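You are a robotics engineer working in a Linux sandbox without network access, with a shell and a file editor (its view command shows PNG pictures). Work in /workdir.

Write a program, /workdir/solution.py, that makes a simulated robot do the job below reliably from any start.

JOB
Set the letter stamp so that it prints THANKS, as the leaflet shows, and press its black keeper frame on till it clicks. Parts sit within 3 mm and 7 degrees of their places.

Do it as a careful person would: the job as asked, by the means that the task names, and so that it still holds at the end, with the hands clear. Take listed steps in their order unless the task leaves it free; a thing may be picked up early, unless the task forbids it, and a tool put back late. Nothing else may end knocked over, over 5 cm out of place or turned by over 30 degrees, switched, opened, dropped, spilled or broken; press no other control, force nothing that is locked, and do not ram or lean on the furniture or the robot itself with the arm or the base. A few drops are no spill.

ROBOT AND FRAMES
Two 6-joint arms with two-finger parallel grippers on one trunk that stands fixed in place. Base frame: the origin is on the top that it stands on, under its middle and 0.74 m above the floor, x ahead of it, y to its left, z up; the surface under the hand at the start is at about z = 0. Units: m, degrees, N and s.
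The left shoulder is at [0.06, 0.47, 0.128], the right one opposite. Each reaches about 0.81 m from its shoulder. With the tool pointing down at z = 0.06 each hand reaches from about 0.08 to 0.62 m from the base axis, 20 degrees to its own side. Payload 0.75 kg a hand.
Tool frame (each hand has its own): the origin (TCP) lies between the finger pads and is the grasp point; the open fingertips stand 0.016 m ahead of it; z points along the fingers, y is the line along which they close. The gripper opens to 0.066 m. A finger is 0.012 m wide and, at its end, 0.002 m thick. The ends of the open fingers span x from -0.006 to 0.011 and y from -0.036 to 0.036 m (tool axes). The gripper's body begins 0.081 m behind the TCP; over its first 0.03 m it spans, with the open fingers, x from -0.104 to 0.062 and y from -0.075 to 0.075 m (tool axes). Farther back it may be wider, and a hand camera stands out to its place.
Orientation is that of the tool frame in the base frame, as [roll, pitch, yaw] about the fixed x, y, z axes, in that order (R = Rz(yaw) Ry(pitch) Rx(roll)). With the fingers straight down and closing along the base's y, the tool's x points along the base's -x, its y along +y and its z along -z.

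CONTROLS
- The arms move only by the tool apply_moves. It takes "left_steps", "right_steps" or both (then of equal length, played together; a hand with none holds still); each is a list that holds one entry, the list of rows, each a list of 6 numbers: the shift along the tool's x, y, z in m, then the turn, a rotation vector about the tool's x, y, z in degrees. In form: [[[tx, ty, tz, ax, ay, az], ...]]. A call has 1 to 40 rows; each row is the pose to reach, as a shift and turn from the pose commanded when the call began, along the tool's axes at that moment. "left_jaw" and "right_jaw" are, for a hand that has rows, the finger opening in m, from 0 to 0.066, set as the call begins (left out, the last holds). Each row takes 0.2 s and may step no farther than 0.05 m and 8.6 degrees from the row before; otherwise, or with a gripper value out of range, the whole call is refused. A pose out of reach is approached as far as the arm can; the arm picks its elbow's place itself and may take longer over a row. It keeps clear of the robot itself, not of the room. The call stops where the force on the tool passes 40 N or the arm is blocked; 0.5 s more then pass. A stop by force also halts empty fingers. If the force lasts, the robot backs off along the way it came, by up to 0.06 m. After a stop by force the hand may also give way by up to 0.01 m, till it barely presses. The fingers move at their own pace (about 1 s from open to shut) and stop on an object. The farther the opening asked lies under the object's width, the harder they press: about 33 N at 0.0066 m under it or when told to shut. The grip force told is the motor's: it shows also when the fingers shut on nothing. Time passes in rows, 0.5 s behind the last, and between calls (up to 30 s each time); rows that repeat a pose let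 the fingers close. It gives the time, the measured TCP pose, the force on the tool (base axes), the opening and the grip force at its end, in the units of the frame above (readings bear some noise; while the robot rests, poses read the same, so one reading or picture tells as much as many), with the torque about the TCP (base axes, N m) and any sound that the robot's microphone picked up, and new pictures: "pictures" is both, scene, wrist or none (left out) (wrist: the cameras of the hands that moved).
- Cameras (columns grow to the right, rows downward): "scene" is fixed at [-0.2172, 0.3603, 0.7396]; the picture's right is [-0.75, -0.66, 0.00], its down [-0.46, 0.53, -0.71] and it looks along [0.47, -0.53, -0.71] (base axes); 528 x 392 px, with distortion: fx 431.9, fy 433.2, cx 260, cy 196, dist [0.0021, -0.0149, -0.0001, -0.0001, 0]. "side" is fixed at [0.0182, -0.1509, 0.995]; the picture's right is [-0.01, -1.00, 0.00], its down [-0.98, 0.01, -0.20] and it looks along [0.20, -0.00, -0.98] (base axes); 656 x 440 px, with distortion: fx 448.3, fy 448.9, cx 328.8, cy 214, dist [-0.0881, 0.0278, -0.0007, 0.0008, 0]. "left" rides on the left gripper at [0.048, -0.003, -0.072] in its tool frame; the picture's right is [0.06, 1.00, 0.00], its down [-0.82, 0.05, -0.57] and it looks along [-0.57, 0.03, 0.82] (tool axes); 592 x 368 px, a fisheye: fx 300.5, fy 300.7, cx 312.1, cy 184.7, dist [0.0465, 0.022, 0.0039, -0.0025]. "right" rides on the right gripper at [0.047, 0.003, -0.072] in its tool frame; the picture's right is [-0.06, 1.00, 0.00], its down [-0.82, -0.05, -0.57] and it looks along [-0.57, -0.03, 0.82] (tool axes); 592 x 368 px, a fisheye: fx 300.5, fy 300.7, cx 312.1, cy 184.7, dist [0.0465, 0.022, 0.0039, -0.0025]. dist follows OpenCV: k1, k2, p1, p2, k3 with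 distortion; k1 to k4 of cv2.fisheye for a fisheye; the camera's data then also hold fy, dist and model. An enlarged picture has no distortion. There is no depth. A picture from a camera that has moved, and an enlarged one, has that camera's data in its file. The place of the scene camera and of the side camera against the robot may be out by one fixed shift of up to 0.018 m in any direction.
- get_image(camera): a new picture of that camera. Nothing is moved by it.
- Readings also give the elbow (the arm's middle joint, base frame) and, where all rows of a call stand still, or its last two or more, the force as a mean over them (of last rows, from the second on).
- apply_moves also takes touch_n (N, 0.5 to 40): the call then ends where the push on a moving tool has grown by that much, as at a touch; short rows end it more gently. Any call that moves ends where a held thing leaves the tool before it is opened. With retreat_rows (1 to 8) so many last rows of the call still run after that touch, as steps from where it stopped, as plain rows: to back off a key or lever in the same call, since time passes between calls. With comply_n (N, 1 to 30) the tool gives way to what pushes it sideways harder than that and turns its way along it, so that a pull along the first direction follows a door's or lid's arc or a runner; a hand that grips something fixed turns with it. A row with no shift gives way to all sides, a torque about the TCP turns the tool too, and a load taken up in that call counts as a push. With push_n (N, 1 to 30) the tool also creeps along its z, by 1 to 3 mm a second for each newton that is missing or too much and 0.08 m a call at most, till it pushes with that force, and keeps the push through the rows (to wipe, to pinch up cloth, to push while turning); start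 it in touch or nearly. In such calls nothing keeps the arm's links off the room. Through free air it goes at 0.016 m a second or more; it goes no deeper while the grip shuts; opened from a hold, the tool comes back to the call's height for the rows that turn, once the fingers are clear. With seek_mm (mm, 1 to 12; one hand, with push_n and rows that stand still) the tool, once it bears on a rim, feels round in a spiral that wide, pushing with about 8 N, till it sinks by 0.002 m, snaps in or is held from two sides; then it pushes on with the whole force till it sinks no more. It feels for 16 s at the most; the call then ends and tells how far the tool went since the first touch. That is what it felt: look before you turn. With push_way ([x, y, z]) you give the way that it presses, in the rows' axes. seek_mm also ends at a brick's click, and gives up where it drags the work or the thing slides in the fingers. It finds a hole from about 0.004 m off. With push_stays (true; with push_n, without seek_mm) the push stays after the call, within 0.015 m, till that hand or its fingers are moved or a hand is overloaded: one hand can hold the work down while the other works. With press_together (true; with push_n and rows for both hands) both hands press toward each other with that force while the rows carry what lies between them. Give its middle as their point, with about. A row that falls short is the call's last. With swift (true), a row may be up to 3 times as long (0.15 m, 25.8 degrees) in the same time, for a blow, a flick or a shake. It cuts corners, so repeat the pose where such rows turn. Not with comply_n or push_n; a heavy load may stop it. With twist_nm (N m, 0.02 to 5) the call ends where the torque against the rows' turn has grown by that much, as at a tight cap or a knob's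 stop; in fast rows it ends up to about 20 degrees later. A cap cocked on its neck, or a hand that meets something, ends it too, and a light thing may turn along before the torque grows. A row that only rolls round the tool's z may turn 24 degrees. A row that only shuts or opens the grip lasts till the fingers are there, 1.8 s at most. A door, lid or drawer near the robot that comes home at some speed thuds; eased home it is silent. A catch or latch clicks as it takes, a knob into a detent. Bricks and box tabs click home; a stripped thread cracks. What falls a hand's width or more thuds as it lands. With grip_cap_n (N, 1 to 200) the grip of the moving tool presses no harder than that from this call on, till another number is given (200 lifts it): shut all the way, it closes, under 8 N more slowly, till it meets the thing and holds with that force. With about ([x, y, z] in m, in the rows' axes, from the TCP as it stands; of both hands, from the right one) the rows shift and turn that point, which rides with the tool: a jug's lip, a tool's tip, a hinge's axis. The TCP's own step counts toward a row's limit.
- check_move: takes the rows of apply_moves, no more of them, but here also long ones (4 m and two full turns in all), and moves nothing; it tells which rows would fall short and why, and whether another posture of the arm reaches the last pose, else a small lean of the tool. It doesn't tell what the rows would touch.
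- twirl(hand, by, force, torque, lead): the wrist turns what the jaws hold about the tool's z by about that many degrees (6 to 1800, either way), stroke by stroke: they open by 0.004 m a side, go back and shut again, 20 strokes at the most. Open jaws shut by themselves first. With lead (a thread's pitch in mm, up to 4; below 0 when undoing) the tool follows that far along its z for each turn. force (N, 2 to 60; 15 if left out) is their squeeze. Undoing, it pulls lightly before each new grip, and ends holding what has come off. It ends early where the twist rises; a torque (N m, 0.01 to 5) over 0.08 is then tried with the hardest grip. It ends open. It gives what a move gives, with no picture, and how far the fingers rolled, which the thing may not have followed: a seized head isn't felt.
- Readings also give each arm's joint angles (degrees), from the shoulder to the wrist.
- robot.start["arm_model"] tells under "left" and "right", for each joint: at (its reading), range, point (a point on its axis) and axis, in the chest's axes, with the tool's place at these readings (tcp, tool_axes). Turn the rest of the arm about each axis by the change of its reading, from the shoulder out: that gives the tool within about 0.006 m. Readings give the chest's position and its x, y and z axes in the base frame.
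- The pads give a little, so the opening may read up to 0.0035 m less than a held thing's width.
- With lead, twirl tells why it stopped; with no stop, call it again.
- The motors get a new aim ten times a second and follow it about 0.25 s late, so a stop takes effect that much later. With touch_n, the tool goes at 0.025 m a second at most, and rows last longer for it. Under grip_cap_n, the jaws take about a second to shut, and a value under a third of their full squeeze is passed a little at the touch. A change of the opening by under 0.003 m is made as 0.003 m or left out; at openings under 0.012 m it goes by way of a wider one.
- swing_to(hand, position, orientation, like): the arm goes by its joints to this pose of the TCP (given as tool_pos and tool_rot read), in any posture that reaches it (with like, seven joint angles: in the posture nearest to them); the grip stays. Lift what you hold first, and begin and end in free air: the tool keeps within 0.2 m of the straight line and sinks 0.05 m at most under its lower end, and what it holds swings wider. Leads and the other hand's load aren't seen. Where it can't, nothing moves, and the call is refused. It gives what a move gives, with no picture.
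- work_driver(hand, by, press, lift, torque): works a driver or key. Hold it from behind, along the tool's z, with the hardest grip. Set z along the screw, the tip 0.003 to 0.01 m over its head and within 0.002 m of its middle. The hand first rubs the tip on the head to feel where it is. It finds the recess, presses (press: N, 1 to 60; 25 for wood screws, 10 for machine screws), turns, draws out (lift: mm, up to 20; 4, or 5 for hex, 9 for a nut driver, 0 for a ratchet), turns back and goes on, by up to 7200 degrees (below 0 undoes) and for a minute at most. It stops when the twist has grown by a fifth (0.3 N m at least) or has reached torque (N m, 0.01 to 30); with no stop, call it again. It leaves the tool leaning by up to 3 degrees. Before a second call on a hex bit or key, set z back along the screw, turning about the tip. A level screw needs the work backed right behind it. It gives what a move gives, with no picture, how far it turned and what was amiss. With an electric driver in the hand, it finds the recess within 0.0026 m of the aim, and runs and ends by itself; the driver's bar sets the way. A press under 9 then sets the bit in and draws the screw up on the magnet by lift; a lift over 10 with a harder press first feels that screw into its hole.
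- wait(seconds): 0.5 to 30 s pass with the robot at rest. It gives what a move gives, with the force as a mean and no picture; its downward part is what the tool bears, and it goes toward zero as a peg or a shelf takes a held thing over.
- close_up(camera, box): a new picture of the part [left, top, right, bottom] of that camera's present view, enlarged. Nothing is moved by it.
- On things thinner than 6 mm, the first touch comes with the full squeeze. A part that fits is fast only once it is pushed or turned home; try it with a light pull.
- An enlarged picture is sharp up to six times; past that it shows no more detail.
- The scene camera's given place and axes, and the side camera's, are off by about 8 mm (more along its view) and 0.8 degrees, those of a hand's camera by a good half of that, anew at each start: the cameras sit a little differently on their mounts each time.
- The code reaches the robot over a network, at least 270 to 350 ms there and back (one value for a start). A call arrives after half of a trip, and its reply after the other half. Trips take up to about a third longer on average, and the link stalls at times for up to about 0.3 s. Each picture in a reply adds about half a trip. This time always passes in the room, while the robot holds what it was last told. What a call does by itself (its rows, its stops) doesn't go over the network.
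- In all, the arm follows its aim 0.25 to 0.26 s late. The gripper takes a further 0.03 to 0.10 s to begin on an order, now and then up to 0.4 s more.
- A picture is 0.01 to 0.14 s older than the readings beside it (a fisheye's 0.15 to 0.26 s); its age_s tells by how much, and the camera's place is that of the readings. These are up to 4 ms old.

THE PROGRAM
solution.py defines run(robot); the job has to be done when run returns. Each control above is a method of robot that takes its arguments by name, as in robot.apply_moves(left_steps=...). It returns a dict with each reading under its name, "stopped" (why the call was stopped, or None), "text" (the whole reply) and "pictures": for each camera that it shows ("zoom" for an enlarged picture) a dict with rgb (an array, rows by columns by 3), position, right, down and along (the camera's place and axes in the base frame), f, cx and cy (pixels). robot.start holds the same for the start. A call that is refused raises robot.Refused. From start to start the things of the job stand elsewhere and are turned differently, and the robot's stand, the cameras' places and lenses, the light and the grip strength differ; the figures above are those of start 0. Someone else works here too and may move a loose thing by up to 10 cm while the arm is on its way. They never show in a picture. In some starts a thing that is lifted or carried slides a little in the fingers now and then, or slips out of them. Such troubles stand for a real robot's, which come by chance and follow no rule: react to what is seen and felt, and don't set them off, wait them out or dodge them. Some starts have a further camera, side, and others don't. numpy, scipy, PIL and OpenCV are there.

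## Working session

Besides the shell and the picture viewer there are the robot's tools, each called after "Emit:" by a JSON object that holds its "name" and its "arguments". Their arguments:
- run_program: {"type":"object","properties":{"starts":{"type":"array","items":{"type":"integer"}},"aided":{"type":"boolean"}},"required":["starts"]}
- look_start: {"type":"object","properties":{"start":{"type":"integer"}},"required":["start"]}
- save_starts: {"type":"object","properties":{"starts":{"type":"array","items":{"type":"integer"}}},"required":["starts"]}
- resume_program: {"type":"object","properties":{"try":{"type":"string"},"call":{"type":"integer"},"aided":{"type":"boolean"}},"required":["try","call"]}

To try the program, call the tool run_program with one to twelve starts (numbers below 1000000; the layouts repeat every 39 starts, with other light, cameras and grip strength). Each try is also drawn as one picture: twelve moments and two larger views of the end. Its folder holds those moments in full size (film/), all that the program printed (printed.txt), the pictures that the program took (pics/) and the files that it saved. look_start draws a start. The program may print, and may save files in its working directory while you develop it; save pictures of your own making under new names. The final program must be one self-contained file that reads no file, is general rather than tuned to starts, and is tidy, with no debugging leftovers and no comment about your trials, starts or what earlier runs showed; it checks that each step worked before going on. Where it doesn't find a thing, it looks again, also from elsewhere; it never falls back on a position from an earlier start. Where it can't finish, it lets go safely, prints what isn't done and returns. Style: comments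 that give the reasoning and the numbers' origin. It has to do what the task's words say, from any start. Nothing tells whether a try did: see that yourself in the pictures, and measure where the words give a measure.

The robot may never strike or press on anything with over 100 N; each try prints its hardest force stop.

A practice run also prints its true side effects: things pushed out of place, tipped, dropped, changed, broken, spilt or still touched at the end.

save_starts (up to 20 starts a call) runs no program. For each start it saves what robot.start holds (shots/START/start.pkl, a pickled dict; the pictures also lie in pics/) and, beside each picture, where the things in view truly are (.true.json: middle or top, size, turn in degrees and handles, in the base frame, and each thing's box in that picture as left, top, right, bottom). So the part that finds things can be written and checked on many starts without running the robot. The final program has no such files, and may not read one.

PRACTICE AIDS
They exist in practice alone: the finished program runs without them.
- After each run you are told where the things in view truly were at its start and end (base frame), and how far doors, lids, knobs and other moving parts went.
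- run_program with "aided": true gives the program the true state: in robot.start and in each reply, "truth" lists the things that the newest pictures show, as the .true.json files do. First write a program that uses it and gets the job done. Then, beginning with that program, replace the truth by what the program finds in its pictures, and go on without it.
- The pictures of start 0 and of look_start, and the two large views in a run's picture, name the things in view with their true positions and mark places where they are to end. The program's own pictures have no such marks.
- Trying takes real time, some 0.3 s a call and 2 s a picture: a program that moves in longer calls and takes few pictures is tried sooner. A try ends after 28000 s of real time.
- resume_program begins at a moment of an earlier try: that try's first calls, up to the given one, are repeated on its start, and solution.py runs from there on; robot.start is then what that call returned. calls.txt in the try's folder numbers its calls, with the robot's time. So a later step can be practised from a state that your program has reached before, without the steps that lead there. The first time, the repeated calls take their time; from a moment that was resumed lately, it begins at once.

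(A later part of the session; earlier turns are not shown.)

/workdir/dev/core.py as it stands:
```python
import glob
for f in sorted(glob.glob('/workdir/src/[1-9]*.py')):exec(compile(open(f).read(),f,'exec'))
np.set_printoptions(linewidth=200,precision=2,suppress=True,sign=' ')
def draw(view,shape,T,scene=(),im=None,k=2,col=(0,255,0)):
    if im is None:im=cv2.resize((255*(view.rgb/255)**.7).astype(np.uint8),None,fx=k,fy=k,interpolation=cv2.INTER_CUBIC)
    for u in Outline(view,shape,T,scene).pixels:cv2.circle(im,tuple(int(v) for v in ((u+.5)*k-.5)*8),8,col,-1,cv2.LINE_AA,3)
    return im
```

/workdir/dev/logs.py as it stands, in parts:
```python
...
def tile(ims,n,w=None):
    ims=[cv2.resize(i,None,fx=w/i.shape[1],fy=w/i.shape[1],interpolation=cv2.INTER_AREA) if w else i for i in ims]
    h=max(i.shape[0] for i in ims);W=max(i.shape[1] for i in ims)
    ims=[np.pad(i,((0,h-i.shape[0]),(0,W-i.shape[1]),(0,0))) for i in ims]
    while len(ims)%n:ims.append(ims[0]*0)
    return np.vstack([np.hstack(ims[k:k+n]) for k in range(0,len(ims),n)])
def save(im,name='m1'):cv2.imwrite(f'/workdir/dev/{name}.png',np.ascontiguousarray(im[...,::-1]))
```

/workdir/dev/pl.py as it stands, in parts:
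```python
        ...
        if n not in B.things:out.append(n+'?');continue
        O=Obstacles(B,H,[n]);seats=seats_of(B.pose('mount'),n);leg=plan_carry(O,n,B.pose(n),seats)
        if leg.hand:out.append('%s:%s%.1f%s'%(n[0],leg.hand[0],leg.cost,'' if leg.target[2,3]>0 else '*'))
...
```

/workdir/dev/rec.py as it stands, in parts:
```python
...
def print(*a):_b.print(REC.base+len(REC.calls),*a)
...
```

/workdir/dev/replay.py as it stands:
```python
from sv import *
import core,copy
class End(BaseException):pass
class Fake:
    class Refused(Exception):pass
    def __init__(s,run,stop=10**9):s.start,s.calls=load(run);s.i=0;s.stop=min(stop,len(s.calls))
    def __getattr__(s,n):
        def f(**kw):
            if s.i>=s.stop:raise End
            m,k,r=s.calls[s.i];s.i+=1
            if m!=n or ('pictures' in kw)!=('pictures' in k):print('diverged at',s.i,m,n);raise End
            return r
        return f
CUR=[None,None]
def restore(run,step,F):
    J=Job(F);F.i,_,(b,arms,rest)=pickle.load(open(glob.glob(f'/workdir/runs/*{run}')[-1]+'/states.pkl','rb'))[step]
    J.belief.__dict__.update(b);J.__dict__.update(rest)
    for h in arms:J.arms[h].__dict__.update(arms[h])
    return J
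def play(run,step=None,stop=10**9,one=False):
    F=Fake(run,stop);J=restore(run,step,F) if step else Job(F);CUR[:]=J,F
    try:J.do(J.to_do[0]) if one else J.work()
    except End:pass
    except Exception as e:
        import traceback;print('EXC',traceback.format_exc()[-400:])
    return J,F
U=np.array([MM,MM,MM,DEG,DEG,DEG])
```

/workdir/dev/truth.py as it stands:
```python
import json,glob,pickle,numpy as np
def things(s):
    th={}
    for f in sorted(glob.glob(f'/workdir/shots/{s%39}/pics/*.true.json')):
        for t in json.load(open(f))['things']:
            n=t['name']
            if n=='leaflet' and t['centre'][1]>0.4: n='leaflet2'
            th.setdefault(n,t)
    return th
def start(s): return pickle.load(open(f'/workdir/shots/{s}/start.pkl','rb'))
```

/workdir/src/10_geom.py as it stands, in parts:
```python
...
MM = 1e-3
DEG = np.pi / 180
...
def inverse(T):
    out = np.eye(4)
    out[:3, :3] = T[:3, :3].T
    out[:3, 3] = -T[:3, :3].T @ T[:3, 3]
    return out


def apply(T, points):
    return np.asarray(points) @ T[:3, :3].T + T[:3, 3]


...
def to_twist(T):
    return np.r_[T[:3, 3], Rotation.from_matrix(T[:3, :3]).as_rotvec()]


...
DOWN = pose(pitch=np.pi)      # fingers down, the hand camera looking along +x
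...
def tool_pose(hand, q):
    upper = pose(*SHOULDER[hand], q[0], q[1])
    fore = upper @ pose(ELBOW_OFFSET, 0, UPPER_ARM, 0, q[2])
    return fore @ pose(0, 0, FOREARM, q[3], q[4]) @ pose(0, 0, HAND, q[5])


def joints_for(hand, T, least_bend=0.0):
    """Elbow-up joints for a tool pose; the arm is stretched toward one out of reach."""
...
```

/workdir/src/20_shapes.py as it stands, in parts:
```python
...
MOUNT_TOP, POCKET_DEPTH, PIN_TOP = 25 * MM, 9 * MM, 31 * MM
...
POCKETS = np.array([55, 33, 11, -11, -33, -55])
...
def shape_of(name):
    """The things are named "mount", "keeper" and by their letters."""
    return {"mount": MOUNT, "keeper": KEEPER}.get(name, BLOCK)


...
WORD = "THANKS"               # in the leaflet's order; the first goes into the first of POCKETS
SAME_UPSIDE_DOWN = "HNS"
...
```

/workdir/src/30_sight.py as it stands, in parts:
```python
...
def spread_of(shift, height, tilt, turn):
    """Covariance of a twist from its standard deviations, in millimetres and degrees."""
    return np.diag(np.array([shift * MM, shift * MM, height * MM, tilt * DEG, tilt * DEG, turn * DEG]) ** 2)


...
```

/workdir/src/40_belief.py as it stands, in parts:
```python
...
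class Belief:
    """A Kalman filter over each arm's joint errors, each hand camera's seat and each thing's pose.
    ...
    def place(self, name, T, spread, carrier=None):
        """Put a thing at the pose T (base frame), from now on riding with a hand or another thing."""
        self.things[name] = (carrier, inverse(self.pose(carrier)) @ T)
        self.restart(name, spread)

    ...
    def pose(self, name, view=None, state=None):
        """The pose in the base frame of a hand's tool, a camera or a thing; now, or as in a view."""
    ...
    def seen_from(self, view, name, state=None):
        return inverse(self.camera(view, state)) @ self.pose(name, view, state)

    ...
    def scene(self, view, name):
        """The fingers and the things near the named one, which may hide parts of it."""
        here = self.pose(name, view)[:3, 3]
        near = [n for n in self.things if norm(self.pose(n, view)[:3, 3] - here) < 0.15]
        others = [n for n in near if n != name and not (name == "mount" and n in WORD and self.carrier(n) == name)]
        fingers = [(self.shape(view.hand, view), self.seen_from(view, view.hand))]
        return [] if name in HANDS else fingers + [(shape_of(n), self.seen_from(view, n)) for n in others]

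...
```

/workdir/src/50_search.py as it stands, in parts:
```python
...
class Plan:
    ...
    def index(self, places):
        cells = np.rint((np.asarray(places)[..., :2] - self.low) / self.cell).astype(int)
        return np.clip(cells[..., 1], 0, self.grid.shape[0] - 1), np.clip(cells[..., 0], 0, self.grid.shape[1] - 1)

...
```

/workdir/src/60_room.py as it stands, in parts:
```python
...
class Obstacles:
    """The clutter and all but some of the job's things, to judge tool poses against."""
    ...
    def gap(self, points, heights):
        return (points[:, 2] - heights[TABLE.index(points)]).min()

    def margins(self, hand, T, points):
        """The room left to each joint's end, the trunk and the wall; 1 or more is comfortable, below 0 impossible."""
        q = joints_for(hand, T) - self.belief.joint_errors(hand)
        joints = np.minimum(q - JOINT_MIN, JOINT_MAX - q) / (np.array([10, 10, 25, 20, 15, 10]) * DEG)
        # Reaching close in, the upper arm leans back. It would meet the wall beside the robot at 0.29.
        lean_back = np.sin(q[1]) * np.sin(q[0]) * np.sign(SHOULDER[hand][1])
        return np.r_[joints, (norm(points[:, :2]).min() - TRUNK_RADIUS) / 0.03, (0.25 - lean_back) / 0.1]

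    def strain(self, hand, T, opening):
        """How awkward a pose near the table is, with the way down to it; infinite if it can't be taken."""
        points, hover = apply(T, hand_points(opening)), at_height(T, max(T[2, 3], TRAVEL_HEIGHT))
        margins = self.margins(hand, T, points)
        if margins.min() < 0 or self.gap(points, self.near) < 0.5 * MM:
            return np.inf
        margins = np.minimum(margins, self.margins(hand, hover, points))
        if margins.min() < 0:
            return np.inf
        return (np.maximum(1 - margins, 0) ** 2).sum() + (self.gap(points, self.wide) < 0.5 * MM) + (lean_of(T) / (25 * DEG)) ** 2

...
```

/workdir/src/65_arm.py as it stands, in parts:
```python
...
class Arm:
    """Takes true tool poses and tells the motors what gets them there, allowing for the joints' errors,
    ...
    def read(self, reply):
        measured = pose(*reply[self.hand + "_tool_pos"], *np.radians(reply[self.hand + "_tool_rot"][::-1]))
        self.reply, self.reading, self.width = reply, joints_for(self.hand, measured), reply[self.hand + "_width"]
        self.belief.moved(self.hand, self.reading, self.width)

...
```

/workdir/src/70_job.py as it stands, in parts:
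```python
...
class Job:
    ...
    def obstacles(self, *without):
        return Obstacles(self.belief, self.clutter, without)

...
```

Emit:
{"name": "run_program", "arguments": {"starts": [1], "aided": true}}

```text
start 1: the program ran to its end; ended at 685 s after 293 calls; force stops 0; side effects: none; picture: runs/015_start1/film.png
truly, at the start (base frame, m): maple stamp mount middle [0.153, -0.128, 0.016], turned -151.0 degrees; red letter block middle [0.292, -0.307, 0.015], turned 173.0 degrees; orange letter block middle [0.412, 0.11, 0.015], turned 78.0 degrees; yellow letter block middle [0.263, 0.0, 0.015], turned -140.0 degrees; green letter block middle [0.298, -0.104, 0.015], turned 72.0 degrees; blue letter block middle [0.375, -0.386, 0.015], turned 45.0 degrees; purple letter block middle [0.123, -0.033, 0.015], turned 147.0 degrees; black keeper frame middle [0.36, -0.06, 0.015], turned -90.0 degrees; teal letter block middle [0.303, -0.2, 0.015], turned -90.0 degrees; pink letter block middle [0.303, 0.14, 0.015], turned -90.0 degrees; leaflet middle [0.573, -0.082, 0.133], turned -90.0 degrees; treats chalkboard middle [0.375, 0.37, 0.072], turned -90.0 degrees; white ball finial middle [0.245, 0.322, 0.011], turned -90.0 degrees; white ball finial middle [0.245, 0.38, 0.011], turned -90.0 degrees
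truly, at the end (base frame, m): maple stamp mount middle [0.154, -0.119, 0.016], turned -150.0 degrees; red letter block middle [0.201, -0.092, 0.031], turned 30.0 degrees; orange letter block middle [0.182, -0.103, 0.031], turned -150.0 degrees; yellow letter block middle [0.163, -0.114, 0.031], turned 30.0 degrees; green letter block middle [0.144, -0.125, 0.031], turned -150.0 degrees; blue letter block middle [0.125, -0.136, 0.031], turned 30.0 degrees; purple letter block middle [0.106, -0.148, 0.031], turned 30.0 degrees; black keeper frame middle [0.154, -0.119, 0.028], turned -150.0 degrees; treats chalkboard middle [0.375, 0.37, 0.072], turned -90.0 degrees; teal letter block middle [0.303, -0.2, 0.015], turned -90.0 degrees; white ball finial middle [0.245, 0.322, 0.011], turned -90.0 degrees; terrazzo sign foot middle [0.28, 0.54, 0.016], turned -90.0 degrees; pink letter block middle [0.303, 0.14, 0.015], turned -90.0 degrees; grooved post middle [0.317, 0.725, 0.08], turned 0.0 degrees; grooved post middle [0.253, 0.725, 0.08], turned 0.0 degrees; leaflet middle [0.594, 0.63, 0.133], turned -90.0 degrees
 miss 0.7 [-0.6 -0.4 12.1  0.3 -0.2 -0.3]
74   down [ 0.4  2.8  8.6  1.  -0.4 -0. ] [0.1, -0.8, 4.6]
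75 H: H did not go in
84   miss 1.5 [ 1.1 -1.  10.6 -0.2  0.1 -0.1]
90   miss 2.6 [-2.4 -0.9 11.1 -0.4  0.7 -0. ]
96   miss 1.0 [-0.6 -0.8 12.4 -0.  -0.2 -0.3]
97   down [ 1.4  3.5  8.5  1.  -1.   0. ] [0.9, -1.4, 6.2]
98 H: H did not go in
107 H: mount is not where it was
120   miss 0.9 [-0.6  0.6 12.2  0.2  0.3 -0.1]
121   down [-0.5  1.6  1.4  0.3  0.2 -0.1] [0.0, 1.3, 3.2]
125   after True True [-0.1 -0.1 -0.6  0.8 -0.5  0.6]
125 A right 0.0 [ 0.156 -0.12   0.016]
143   miss 1.7 [-1.2 -1.1 11.5 -0.1  0.3  0. ]
147   miss 0.8 [ 0.7 -0.2 11.7 -0.2 -0.1 -0.3]
148   down [ 0.2 -0.6  0.7  0.  -0.2 -0.2] [1.0, 1.6, 3.9]
152   after True True [ 0.3  0.   1.3  1.4 -0.7 -0.6]
152 N right 0.0 [ 0.138 -0.132  0.016]
167   miss 1.5 [ 1.   1.1 12.  -0.1  0.1 -0.4]
170   miss 0.5 [ 0.1  0.4 11.6  0.1 -0.1  0. ]
171   down [-0.   0.2  0.2  0.   0.  -0. ] [-0.8, 1.6, 4.1]
175   after True True [-0.   0.5  1.1  0.3 -0.3  0.3]
175 K right 0.0 [ 0.119 -0.143  0.016]
190   miss 0.9 [-0.2 -0.9 11.9 -0.  -0.6 -0.1]
191   down [-0.3 -0.2  0.5  0.2 -0.6 -0.2] [0.0, -0.2, 3.2]
195   after True True [ 0.1  0.  -0.3 -0.1  0.1  0. ]
195 S right 0.1 [ 0.099 -0.154  0.016]
212   miss 1.1 [-0.   1.1 12.7  0.2 -0.  -0.1]
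218   miss 1.5 [ 0.5  1.4 11.8 -0.   0.   0. ]
223   miss 0.9 [ 0.8 -0.4 13.6 -0.   0.   0.1]
224   down [ 0.8 -0.2  0.7  0.2 -0.1  0.1] [0.0, 2.2, 6.0]
228   after True True [ 0.   0.2  0.3  0.6  0.2 -0. ]
228 keeper right 1.0 [ 0.146 -0.127  0.025]
243   miss 1.3 [ 1.  -0.8 23.9 -0.1  0.  -0.2]
247   miss 0.3 [-0.2 -0.2 26.6 -0.1  0.1 -0.1]
248   down [-0.2  0.   2.9  0.2  0.  -0.1] [0.3, 0.8, 7.0]
252   after True True [ 0.2  0.2  1.5 -0.5  0.2  0. ]
257 0 0 4.1 [-0.7, 1.4, 3.4] 0.0297
258 0 1 1.0 [1.5, 1.0, 6.1] 0.0297
259 0 2 0.6 [0.2, 1.9, 13.2] 0.0304
260 0 3 0.3 [-0.3, -2.9, 21.2] 0.0304
260 # apply_moves {'heard': 'snap'}
261 0 4 -0.5 [-0.4, -1.9, 26.7] 0.0308
262 0 5 -0.5 [-1.3, -5.9, 36.6] 0.0311
271 40 0 4.0 [-0.1, -0.3, 3.2] 0.0297
272 40 1 1.6 [0.5, 0.8, 3.1] 0.0297
273 40 2 -0.8 [-0.1, -0.4, 9.7] 0.0301
274 40 3 -0.9 [-0.4, -1.3, 16.3] 0.0304
275 40 4 -0.8 [-1.0, -3.3, 22.0] 0.0304
276 40 5 -1.0 [-1.9, -5.4, 27.8] 0.0308
277 40 6 -0.9 [-2.2, -4.9, 34.9] 0.0308
285 -40 0 6.3 [0.3, 1.1, 3.7] 0.0297
286 -40 1 1.9 [0.1, 1.1, 3.5] 0.0297
287 -40 2 -0.2 [0.2, -0.6, 11.1] 0.0301
288 -40 3 -0.3 [-0.3, -1.4, 20.5] 0.0304
289 -40 4 -0.4 [-1.0, -4.0, 29.1] 0.0308
```

View /workdir/runs/015_start1/film.png

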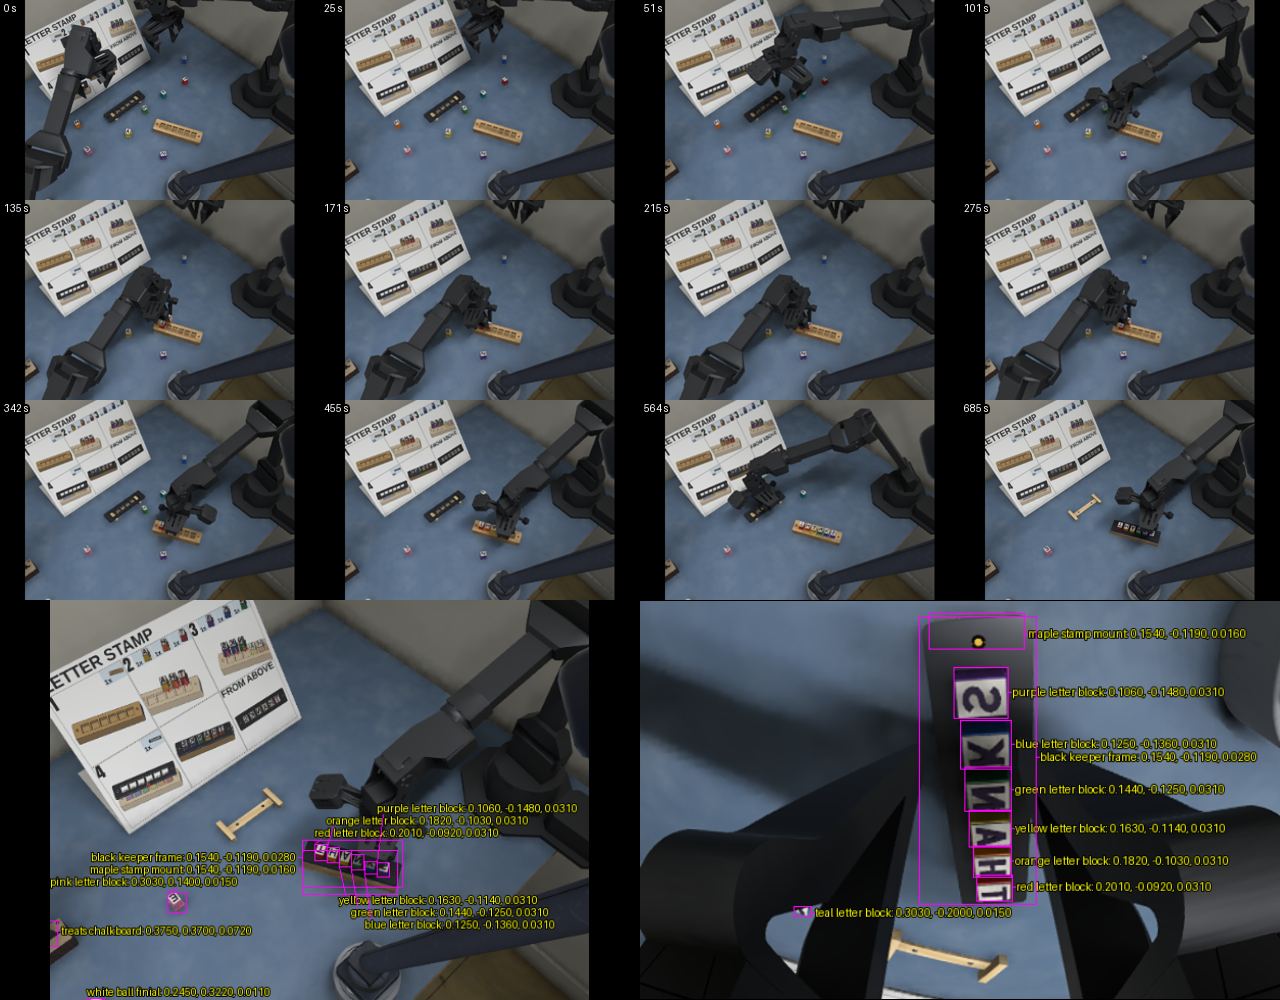

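```bash
cd /workdir/dev; head -12 ../runs/015_start1/printed.txt; cat > t2.py <<'E'
from replay import *
ims=[];fit0=Belief.fit;f0=Arm.follow
def tru(i):
    r=CUR[1].calls[i-1][2];return [(t['name'][:5],t['centre'],t['yaw'],t['tilt']) for t in r.get('truth',[]) if t['name'][:5] in('maple','orang')]
def fit(s,v,n,g=None):
    f=fit0(s,v,n,g);i=CUR[1].i
    if f and i>68:
        print(i,'   fit',n,'%.2f %d %.0f'%(f.share,f.count,f.surprise),to_twist(inverse(s.seen_from(v,n))@f.pose)/U,*(tru(i) if n=='mount' else []))
        if n=='H':ims.append(draw(v,shape_of(n),f.pose,s.scene(v,n),k=1))
    return f
def follow(s,P,**k):
    w=f0(s,P,**k)
    if s.robot.i>68:print(s.robot.i,'way',w.astype(int),'trim',s.trim/DEG,'err',(s.reading-s.goal)/DEG,s.reply['right_ft_force'])
    return w
Belief.fit=fit;Arm.follow=follow
J,F=play('015_start1','H',99)
save(tile(ims[:4],2))
E
python3 t2.py
```

```text
27 T right 0.0 [ 0.194 -0.103  0.016]
41   miss 0.2 [-0.   0.2 13.3 -0.1  0.2  0. ]
42   down [ 0.1  0.4 -0.1 -0.1  0.1 -0. ] [0.7, 2.0, 5.3]
46   after True True [ 0.1  0.1 -0.2 -0.1  0.  -0.3]
46 H left 2.9 [ 0.175 -0.114  0.016]
61   miss 1.3 [ 0.2  1.3  9.8 -0.1 -0.5  0.1]
67   miss 1.2 [ 1.1 -0.3 11.7  0.4  0.3 -0.5]
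73   miss 0.7 [-0.6 -0.4 12.1  0.3 -0.2 -0.3]
74   down [ 0.4  2.8  8.6  1.  -0.4 -0. ] [0.1, -0.8, 4.6]
75 H: H did not go in
84   miss 1.5 [ 1.1 -1.  10.6 -0.2  0.1 -0.1]
90   miss 2.6 [-2.4 -0.9 11.1 -0.4  0.7 -0. ]
H left 2.9 [ 0.17 -0.11  0.02]
  miss 1.3 [ 0.2  1.3  9.8 -0.1 -0.5  0.1]
  miss 1.2 [ 1.1 -0.3 11.7  0.4  0.3 -0.5]
69 way [ 1  1  1 -1 -1  1] trim [-0.17 -0.62 -1.    0.12 -0.53 -0.24] err [ 0.13  0.35 -1.73  0.07  1.21 -0.19] [0.7, 0.7, -0.4]
70 way [ 1  1  1 -1 -1  1] trim [-0.22 -0.76 -0.31  0.15 -0.05 -0.16] err [-0.07  0.32 -0.   -0.06 -0.14 -0.14] [0.7, 0.4, -0.3]
71 way [ 1  1  1 -1 -1  1] trim [-0.2  -0.86 -0.31  0.13 -0.09 -0.12] err [ 0.08 -0.58  1.17 -0.   -0.65  0.47] [0.1, -0.4, 0.8]
73    fit H 1.00 58 0 [ 0.09 -0.03 -0.01 -0.06 -0.19  0.07]
73    fit mount 0.79 100 4 [ 0.45  0.38  0.1   0.19  0.    0.19] ('maple', [0.152, -0.125, 0.016], -150.0, 0) ('orang', [0.181, -0.109, 0.043], -151.0, 1)
  miss 0.7 [-0.6 -0.4 12.1  0.3 -0.2 -0.3]
74 way [ 0  1  1 -1 -1  1] trim [-0.22 -0.68 -0.66  0.13 -0.29 -0.26] err [ 0.05 -0.63 -0.35  0.01  0.09 -0.07] [0.6, -0.6, 0.1]
  down [ 0.4  2.8  8.6  1.  -0.4 -0. ] [0.1, -0.8, 4.6]
75 way [ 0 -1 -1  1  1 -1] trim [-0.22 -0.68 -0.66  0.13 -0.29 -0.26] err [ 0.08 -0.36 -0.47  0.42  0.36 -0.02] [1.1, 0.1, -0.1]
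H: H did not go in
76 way [-1  1 -1 -1  1 -1] trim [ 0.  0.  0.  0.  0.  0.] err [-0.07  0.38 -1.18  0.29  0.71 -0.2 ] [0.8, 0.1, 0.3]
78    fit H 1.00 58 0 [-0.09  0.01 -0.1   0.04  0.19  0.02]
78    fit mount 0.91 122 9 [-0.4  -0.76  0.37 -0.01  0.12  0.39] ('maple', [0.152, -0.125, 0.016], -150.0, 0) ('orang', [0.181, -0.11, 0.079], -151.0, 1)
79 way [ 1  1  1 -1 -1  1] trim [ 0.  0.  0.  0.  0.  0.] err [ 0.31  0.42 -0.02 -0.09 -0.04  0.32] [0.3, -0.4, -1.2]
80 way [ 1  1  1 -1 -1  1] trim [-0.22 -0.29  0.01 -0.06 -0.03 -0.22] err [ 0.06 -0.65  2.12 -0.25 -1.06  0.27] [1.1, -0.9, 0.8]
81 way [ 1  1  1 -1 -1  1] trim [-0.24 -0.03 -0.84 -0.16 -0.45 -0.33] err [ 0.17  0.31 -0.88  0.16  0.37 -0.13] [0.7, 0.5, 0.1]
82 way [ 1  1  1 -1 -1  1] trim [-0.29 -0.13 -0.57 -0.12 -0.34 -0.29] err [-0.19 -0.13  0.49  0.14 -0.19 -0.28] [1.3, 0.5, -1.3]
84    fit H 1.00 58 0 [ 0.05  0.01  0.04 -0.01 -0.13  0.  ]
84    fit mount 0.85 103 6 [-0.13  0.71 -0.05  0.17  0.02  0.25] ('maple', [0.152, -0.125, 0.016], -150.0, 0) ('orang', [0.179, -0.109, 0.042], -150.0, 1)
  miss 1.5 [ 1.1 -1.  10.6 -0.2  0.1 -0.1]
85 way [ 1  1  1 -1 -1  1] trim [-0.24 -0.09 -0.72 -0.07 -0.4  -0.2 ] err [-0.23  0.6  -0.91  0.26  0.41 -0.23] [0.9, 0.5, 0.0]
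86 way [ 1  1  1 -1 -1  1] trim [-0.07 -0.5  -0.08  0.11 -0.11 -0.05] err [ 0.19  0.22  0.27  0.05  0.    0.06] [0.1, -0.9, 0.1]
87 way [ 1  1  1 -1 -1  1] trim [-0.15 -0.59 -0.19  0.13 -0.11 -0.07] err [ 0.01 -0.12 -0.18  0.06 -0.09 -0.24] [-0.1, 0.2, 0.7]
88 way [ 1  1  1 -1 -1  1] trim [-0.15 -0.56 -0.13  0.15 -0.14  0.  ] err [ 0.09 -0.17  0.73  0.2  -0.31 -0.13] [-0.3, -0.3, 0.0]
90    fit H 1.00 58 1 [-0.16 -0.03 -0.   -0.04  0.32  0.09]
90    fit mount 0.94 112 2 [ 0.11  0.02 -0.06  0.03  0.02  0.19] ('maple', [0.152, -0.125, 0.016], -150.0, 0) ('orang', [0.181, -0.108, 0.042], -150.0, 1)
  miss 2.6 [-2.4 -0.9 11.1 -0.4  0.7 -0. ]
91 way [ 1  1  1 -1 -1  1] trim [-0.18 -0.51 -0.35  0.21 -0.23  0.04] err [-0.19 -0.03  0.31  0.22  0.18  0.07] [0.4, 0.1, -0.1]
92 way [ 1  1  1 -1 -1  1] trim [-0.04 -0.49 -0.56  0.36 -0.11 -0.01] err [ 0.19  0.28 -0.83 -0.23  0.31 -0.21] [0.4, -0.4, 0.0]
93 way [ 1  1  1 -1 -1  1] trim [-0.12 -0.6  -0.23  0.27  0.02  0.08] err [ 0.03  0.34 -0.78  0.17  0.77 -0.09] [0.7, -1.0, 0.3]
94 way [ 1  1  1 -1 -1  1] trim [-0.13 -0.7   0.    0.32  0.25  0.1 ] err [ 0.05 -0.21  0.41  0.02 -0.21  0.29] [-0.1, -0.4, -0.4]
96    fit H 1.00 58 1 [ 0.18  0.    0.01 -0.   -0.34 -0.01]
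96    fit mount 0.98 123 1 [-0.02 -0.13 -0.06 -0.04 -0.02  0.11] ('maple', [0.152, -0.125, 0.016], -150.0, 0) ('orang', [0.18, -0.109, 0.044], -150.0, 1)
  miss 1.0 [-0.6 -0.8 12.4 -0.  -0.2 -0.3]
97 way [ 0  1  1 -1 -1  1] trim [-0.14 -0.64 -0.12  0.32  0.18  0.02] err [ 0.09 -0.56 -0.34 -0.43 -0.26  0.07] [0.3, 0.1, 0.8]
  down [ 1.4  3.5  8.5  1.  -1.   0. ] [0.9, -1.4, 6.2]
98 way [ 0 -1 -1  1  1 -1] trim [-0.14 -0.64 -0.12  0.32  0.18  0.02] err [ 0.12 -0.21 -0.7   0.32  0.6  -0.1 ] [1.0, -0.3, -0.1]
H: H did not go in
99 way [-1  1 -1  1  1 -1] trim [ 0.  0.  0.  0.  0.  0.] err [-0.09 -0.49  0.84  0.26 -0.3   0.15] [-0.5, -0.2, -1.2]
```

```bash
cd /workdir/dev; cat > t2.py <<'E'
from replay import *
f0=Arm.follow;D=[]
def follow(s,P,**k):
    w=f0(s,P,**k);F=np.array(s.reply[s.hand+'_ft_force']);M=np.array(s.reply[s.hand+'_torque'])
    if F[2]>8:
        q=s.reading;T=tool_pose(s.hand,q);Jm=np.array([to_twist(tool_pose(s.hand,q+1e-6*e)@inverse(T))/1e-6 for e in np.eye(6)])
        Jv=np.array([(tool_pose(s.hand,q+1e-6*e)-T)[:3,3]/1e-6 for e in np.eye(6)])
        tau=Jv@F+Jm[:,3:]@M;err=(s.reading-joints_for(s.hand,s.aim))/DEG;D.append((tau,err))
        print(s.robot.i,F,'tau',tau,'err',err)
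    return w
Arm.follow=follow
import core;core.print=lambda *a:0
J,F=play('015_start1','click')
T,E=np.array(D).transpose(1,0,2)
for j in range(6):print(j,np.polyfit(T[:,j],E[:,j],1))
E
python3 t2.py
```

```text
259 [  0.2   1.9  13.2] tau [-0.04 -4.37 -3.53  0.12  0.07  0.15] err [ 0.19 -0.2  -0.1  -0.14  0.62  0.51]
260 [-0.3 -2.9 21.2] tau [-0.22 -6.66 -3.62 -0.08  1.17  0.08] err [ 0.17 -0.68 -0.27 -0.06  1.05  0.43]
261 [-0.4 -1.9 26.7] tau [-0.15 -8.52 -5.17  0.    1.13  0.13] err [ 0.15 -1.08 -0.43 -0.06  1.47  0.41]
262 [-1.3 -5.9 36.6] tau [ -0.14 -11.5   -5.94  -0.12   2.12   0.08] err [ 0.15 -1.58 -0.65 -0.08  1.89  0.52]
273 [-0.1 -0.4  9.7] tau [-0.05 -3.36 -2.    0.02  0.4   0.05] err [ 0.03  0.16  0.13 -0.    0.39  0.12]
274 [-0.4 -1.3 16.3] tau [-0.09 -5.63 -3.16  0.    0.77  0.09] err [ 0.07 -0.22 -0.19 -0.08  1.    0.2 ]
275 [-1.  -3.3 22. ] tau [-0.15 -7.51 -3.74 -0.07  1.3   0.12] err [ 0.05 -0.8  -0.22 -0.06  1.19  0.26]
276 [-1.9 -5.4 27.8] tau [-0.04 -9.31 -4.18 -0.08  1.98  0.08] err [ 0.06 -1.24 -0.44 -0.04  1.56  0.25]
277 [-2.2 -4.9 34.9] tau [  0.16 -11.92  -5.99  -0.06   2.03   0.06] err [ 0.07 -1.7  -0.66 -0.03  1.96  0.24]
287 [ 0.2 -0.6 11.1] tau [-0.14 -3.25 -2.16 -0.02  0.45  0.05] err [-0.04 -0.01 -0.16  0.25  0.59  0.02]
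288 [-0.3 -1.4 20.5] tau [-0.07 -6.01 -3.89  0.03  0.84  0.1 ] err [-0.01 -0.59 -0.32  0.21  1.04  0.07]
289 [-1.  -4.  29.1] tau [-0.   -8.36 -4.74  0.04  1.62  0.14] err [-0.03 -1.05 -0.61  0.27  1.58  0.01]
0 [-0.23  0.05]
1 [ 0.21  0.75]
2 [ 0.17  0.36]
3 [ 0.4   0.02]
4 [ 0.7   0.39]
5 [ 1.63  0.1 ]
```

```bash
cd /workdir; cat > src/68_plan.py <<'E'


# ---------------------------------------------------------------- choosing grasps

Grasp = namedtuple("Grasp", "cost hand pose width crosswise")      # pose: the tool's in the thing's frame
Leg = namedtuple("Leg", "cost grasp target")
NO_WAY = Leg(np.inf, None, None)

PAD = np.array([4.5, 0, 11]) * MM      # the middle of what the fingers touch, in the tool's frame
SPARE = 11 * MM                        # the fingers open this much wider than a thing


def grasps_of(places, widths, pitches=range(-30, 31, 10)):
    """Grasps at places (x, z, cost), closing crosswise (along the thing's y) and, with a second width,
    lengthwise. The tool may lean about the line along which it closes."""
    return [Grasp(cost + 0.05 * (pitch < 0), hand,
                  pose(x * MM, 0, z * MM, (90 * way + turn) * DEG, pitch * DEG) @ DOWN @ pose(*-PAD), width * MM, way == 0)
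            for hand in HANDS for x, z, cost in places for way, width in enumerate(widths) for turn in (0, 180) for pitch in pitches]


# The fingertips end 5 mm over a block's flange, so they clear the mount when it is seated.
GRASPS = dict.fromkeys(WORD, grasps_of([(0, 18.5, 0), (0, 24, 1.5)], (19, 15)))
# They end 1.5 mm under the keeper, which has to come down on a mount of its own width.
GRASPS["keeper"] = grasps_of([(0, 3, 0)], (42,))
GRASPS["mount"] = grasps_of([(x, 14, abs(x) / 30) for x in (0, -20, 20, -40, 40)], (42,))

# Where a thing may be set down on its way: the stretch of table that both arms reach.
STOPS = [(x, y) for x in (0.15, 0.19, 0.23, 0.27) for y in (-0.16, -0.1, -0.05, 0.0, 0.05, 0.1)]
STOP_COST = 3.0


def cheapest(options):
    return sorted((option for option in options if option.cost < np.inf), key=lambda option: option.cost)


def strained(obstacles, T, grasps):
    """The grasps that can be had on a thing at T, cheapest first, with the strain there added to their cost."""
    return cheapest(g._replace(cost=g.cost + obstacles.strain(g.hand, T @ g.pose, g.width + SPARE)) for g in grasps)


def best_leg(obstacles, grasps, targets):
    legs = [Leg(grasp.cost, grasp, T) for T in targets for grasp in strained(obstacles, T, grasps)]
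    return (cheapest(legs) + [NO_WAY])[0]


def lies_free(obstacles, name, T):
    """Whether a thing set down at T has bare table under it and for 8 mm round it."""
    low, high = (f(np.vstack(shape_of(name).corners), 0) for f in (np.min, np.max))
    under = np.mgrid[low[0]:high[0]:0.004, low[1]:high[1]:0.004, 0:1].reshape(3, -1).T
    return obstacles.gap(apply(T, under), obstacles.wide) >= 0


def free_stops(obstacles, name):
    stops = [pose(x, y, 0, yaw * DEG) for x, y in STOPS for yaw in range(0, 360, 45)]
    return [T for T in stops if lies_free(obstacles, name, T)]


def plan_carry(obstacles, name, grasps, seats):
    """The first leg of the best way to seat a thing, beginning with one of some grasps: straight there, or by
    way of a stop on the table where the other arm takes it over or it is taken another way round.
    Only a crosswise grasp leaves the fingers room between the letters."""
    best = best_leg(obstacles, [g for g in grasps if g.crosswise], seats)
    if best.cost > STOP_COST:
        last = cheapest(g for T in seats for g in strained(obstacles, T, [g for g in GRASPS[name] if g.crosswise]))[:12]
        for stop in free_stops(obstacles, name):
            first = best_leg(obstacles, grasps[:12], [stop])
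            if first.cost + STOP_COST < best.cost:
                cost = first.cost + STOP_COST + best_leg(obstacles, last, [stop]).cost
                best = first._replace(cost=cost) if cost < best.cost else best
    return best


def seats_of(mount, name):
    """The poses in which a letter or the keeper is right on a mount."""
    seat = pose(z=MOUNT_TOP) if name == "keeper" else pose(POCKETS[WORD.index(name)] * MM, 0, MOUNT_TOP - POCKET_DEPTH)
    either_way = name == "keeper" or name in SAME_UPSIDE_DOWN
    return [mount @ seat @ pose(yaw=yaw) for yaw in ((0, np.pi) if either_way else (0,))]
E
python3 - <<'E'
s=open('/workdir/src/60_room.py').read()
s=s.replace("np.array([10, 10, 25, 20, 15, 10])","np.array([10, 10, 30, 20, 15, 10])")
s=s.replace('''        return (np.maximum(1 - margins, 0) ** 2).sum() + (self.gap''','''        # A nearly stretched arm is soft and lands millimetres off, so the elbow counts most.
        cramp = np.maximum(1 - margins, 0) ** 2 @ [1, 1, 8, 1, 1, 1, 1, 1]
        return cramp + (self.gap''')
open('/workdir/src/60_room.py','w').write(s)
s=open('/workdir/dev/pl.py').read()
a=s.index("        O=Obstacles")
s=s[:a]+'''        O=Obstacles(B,H,[n]);seats=seats_of(B.pose('mount'),n);G=strained(O,B.pose(n),GRASPS[n]);leg=plan_carry(O,n,G,seats)
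        if leg.grasp:
            g=leg.grasp;out.append('%s:%s%.1f%s'%(n[0],g.hand[0],leg.cost,'' if leg.target[2,3]>0 else '*')+('(%d)'%(joints_for(g.hand,leg.target@g.pose)[2]/DEG) if joints_for(g.hand,leg.target@g.pose)[2]<55*DEG else ''))
        else:out.append('%s:NO-%s'%(n[0],'end' if G else 'PICK'))
        B.place(n,seats[0],spread_of(1,1,1,1),'mount')
    if any('NO' in o or '(' in o or float(o[3:6])>3.5 for o in out if '?' not in o):print(s,*out,'%.0fs'%(time.time()-t),flush=True)
'''
open('/workdir/dev/pl.py','w').write(s)
E
cd dev; python3 pl.py
```

```text
2 T:r0.7 H:r2.3 A:l5.8* N:r3.9 K:r4.3 S:r5.5 k:r3.2 3s
12 T:r3.0* H:r3.0* A:r3.4* N:r3.4* K:r4.0* S:l3.9 k:l3.9 3s
17 T:r3.5* H:r3.3* A:l4.0* N:r3.0* K:r3.0* S:l5.3* k:l2.4 3s
18 T:r4.4 H:r2.9 A:r1.8 N:r2.3 K:r0.7 S:r0.3 k:r2.5 1s
20 T:r0.0 H:r0.0 A:l3.3* N:r0.3 K:r3.6* S:r0.1 k:r1.0 1s
21 T:l0.0 H:r0.5 A:l0.0 N:r3.1 K:r3.7* S:r1.0 k:r1.0 1s
24 T:r4.9* H:l1.8(54) A:l1.2(53) N:r0.0 K:r0.2 S:r0.3 k:r1.0 0s
25 T:l0.1 H:r0.3 A:r0.3 N:r0.3 K:r2.5 S:l1.7(51) k:r1.0 0s
26 T:l0.0 H:r0.8 A:l0.5 N:r3.1(54) K:l6.2* S:NO-end k:l2.4 1s
28 T:l0.0 H:r0.4 A:l0.0 N:r0.0 K:l1.4(54) S:r0.0 k:r1.0 0s
31 T:l3.4(48) H:r0.0 A:l0.1 N:r0.4 K:r0.8 S:l3.3 k:r1.0 1s
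36 T:r0.4 H:r1.0 A:l5.3* N:r2.8 K:r4.0 S:l7.7* k:r2.5 2s
```

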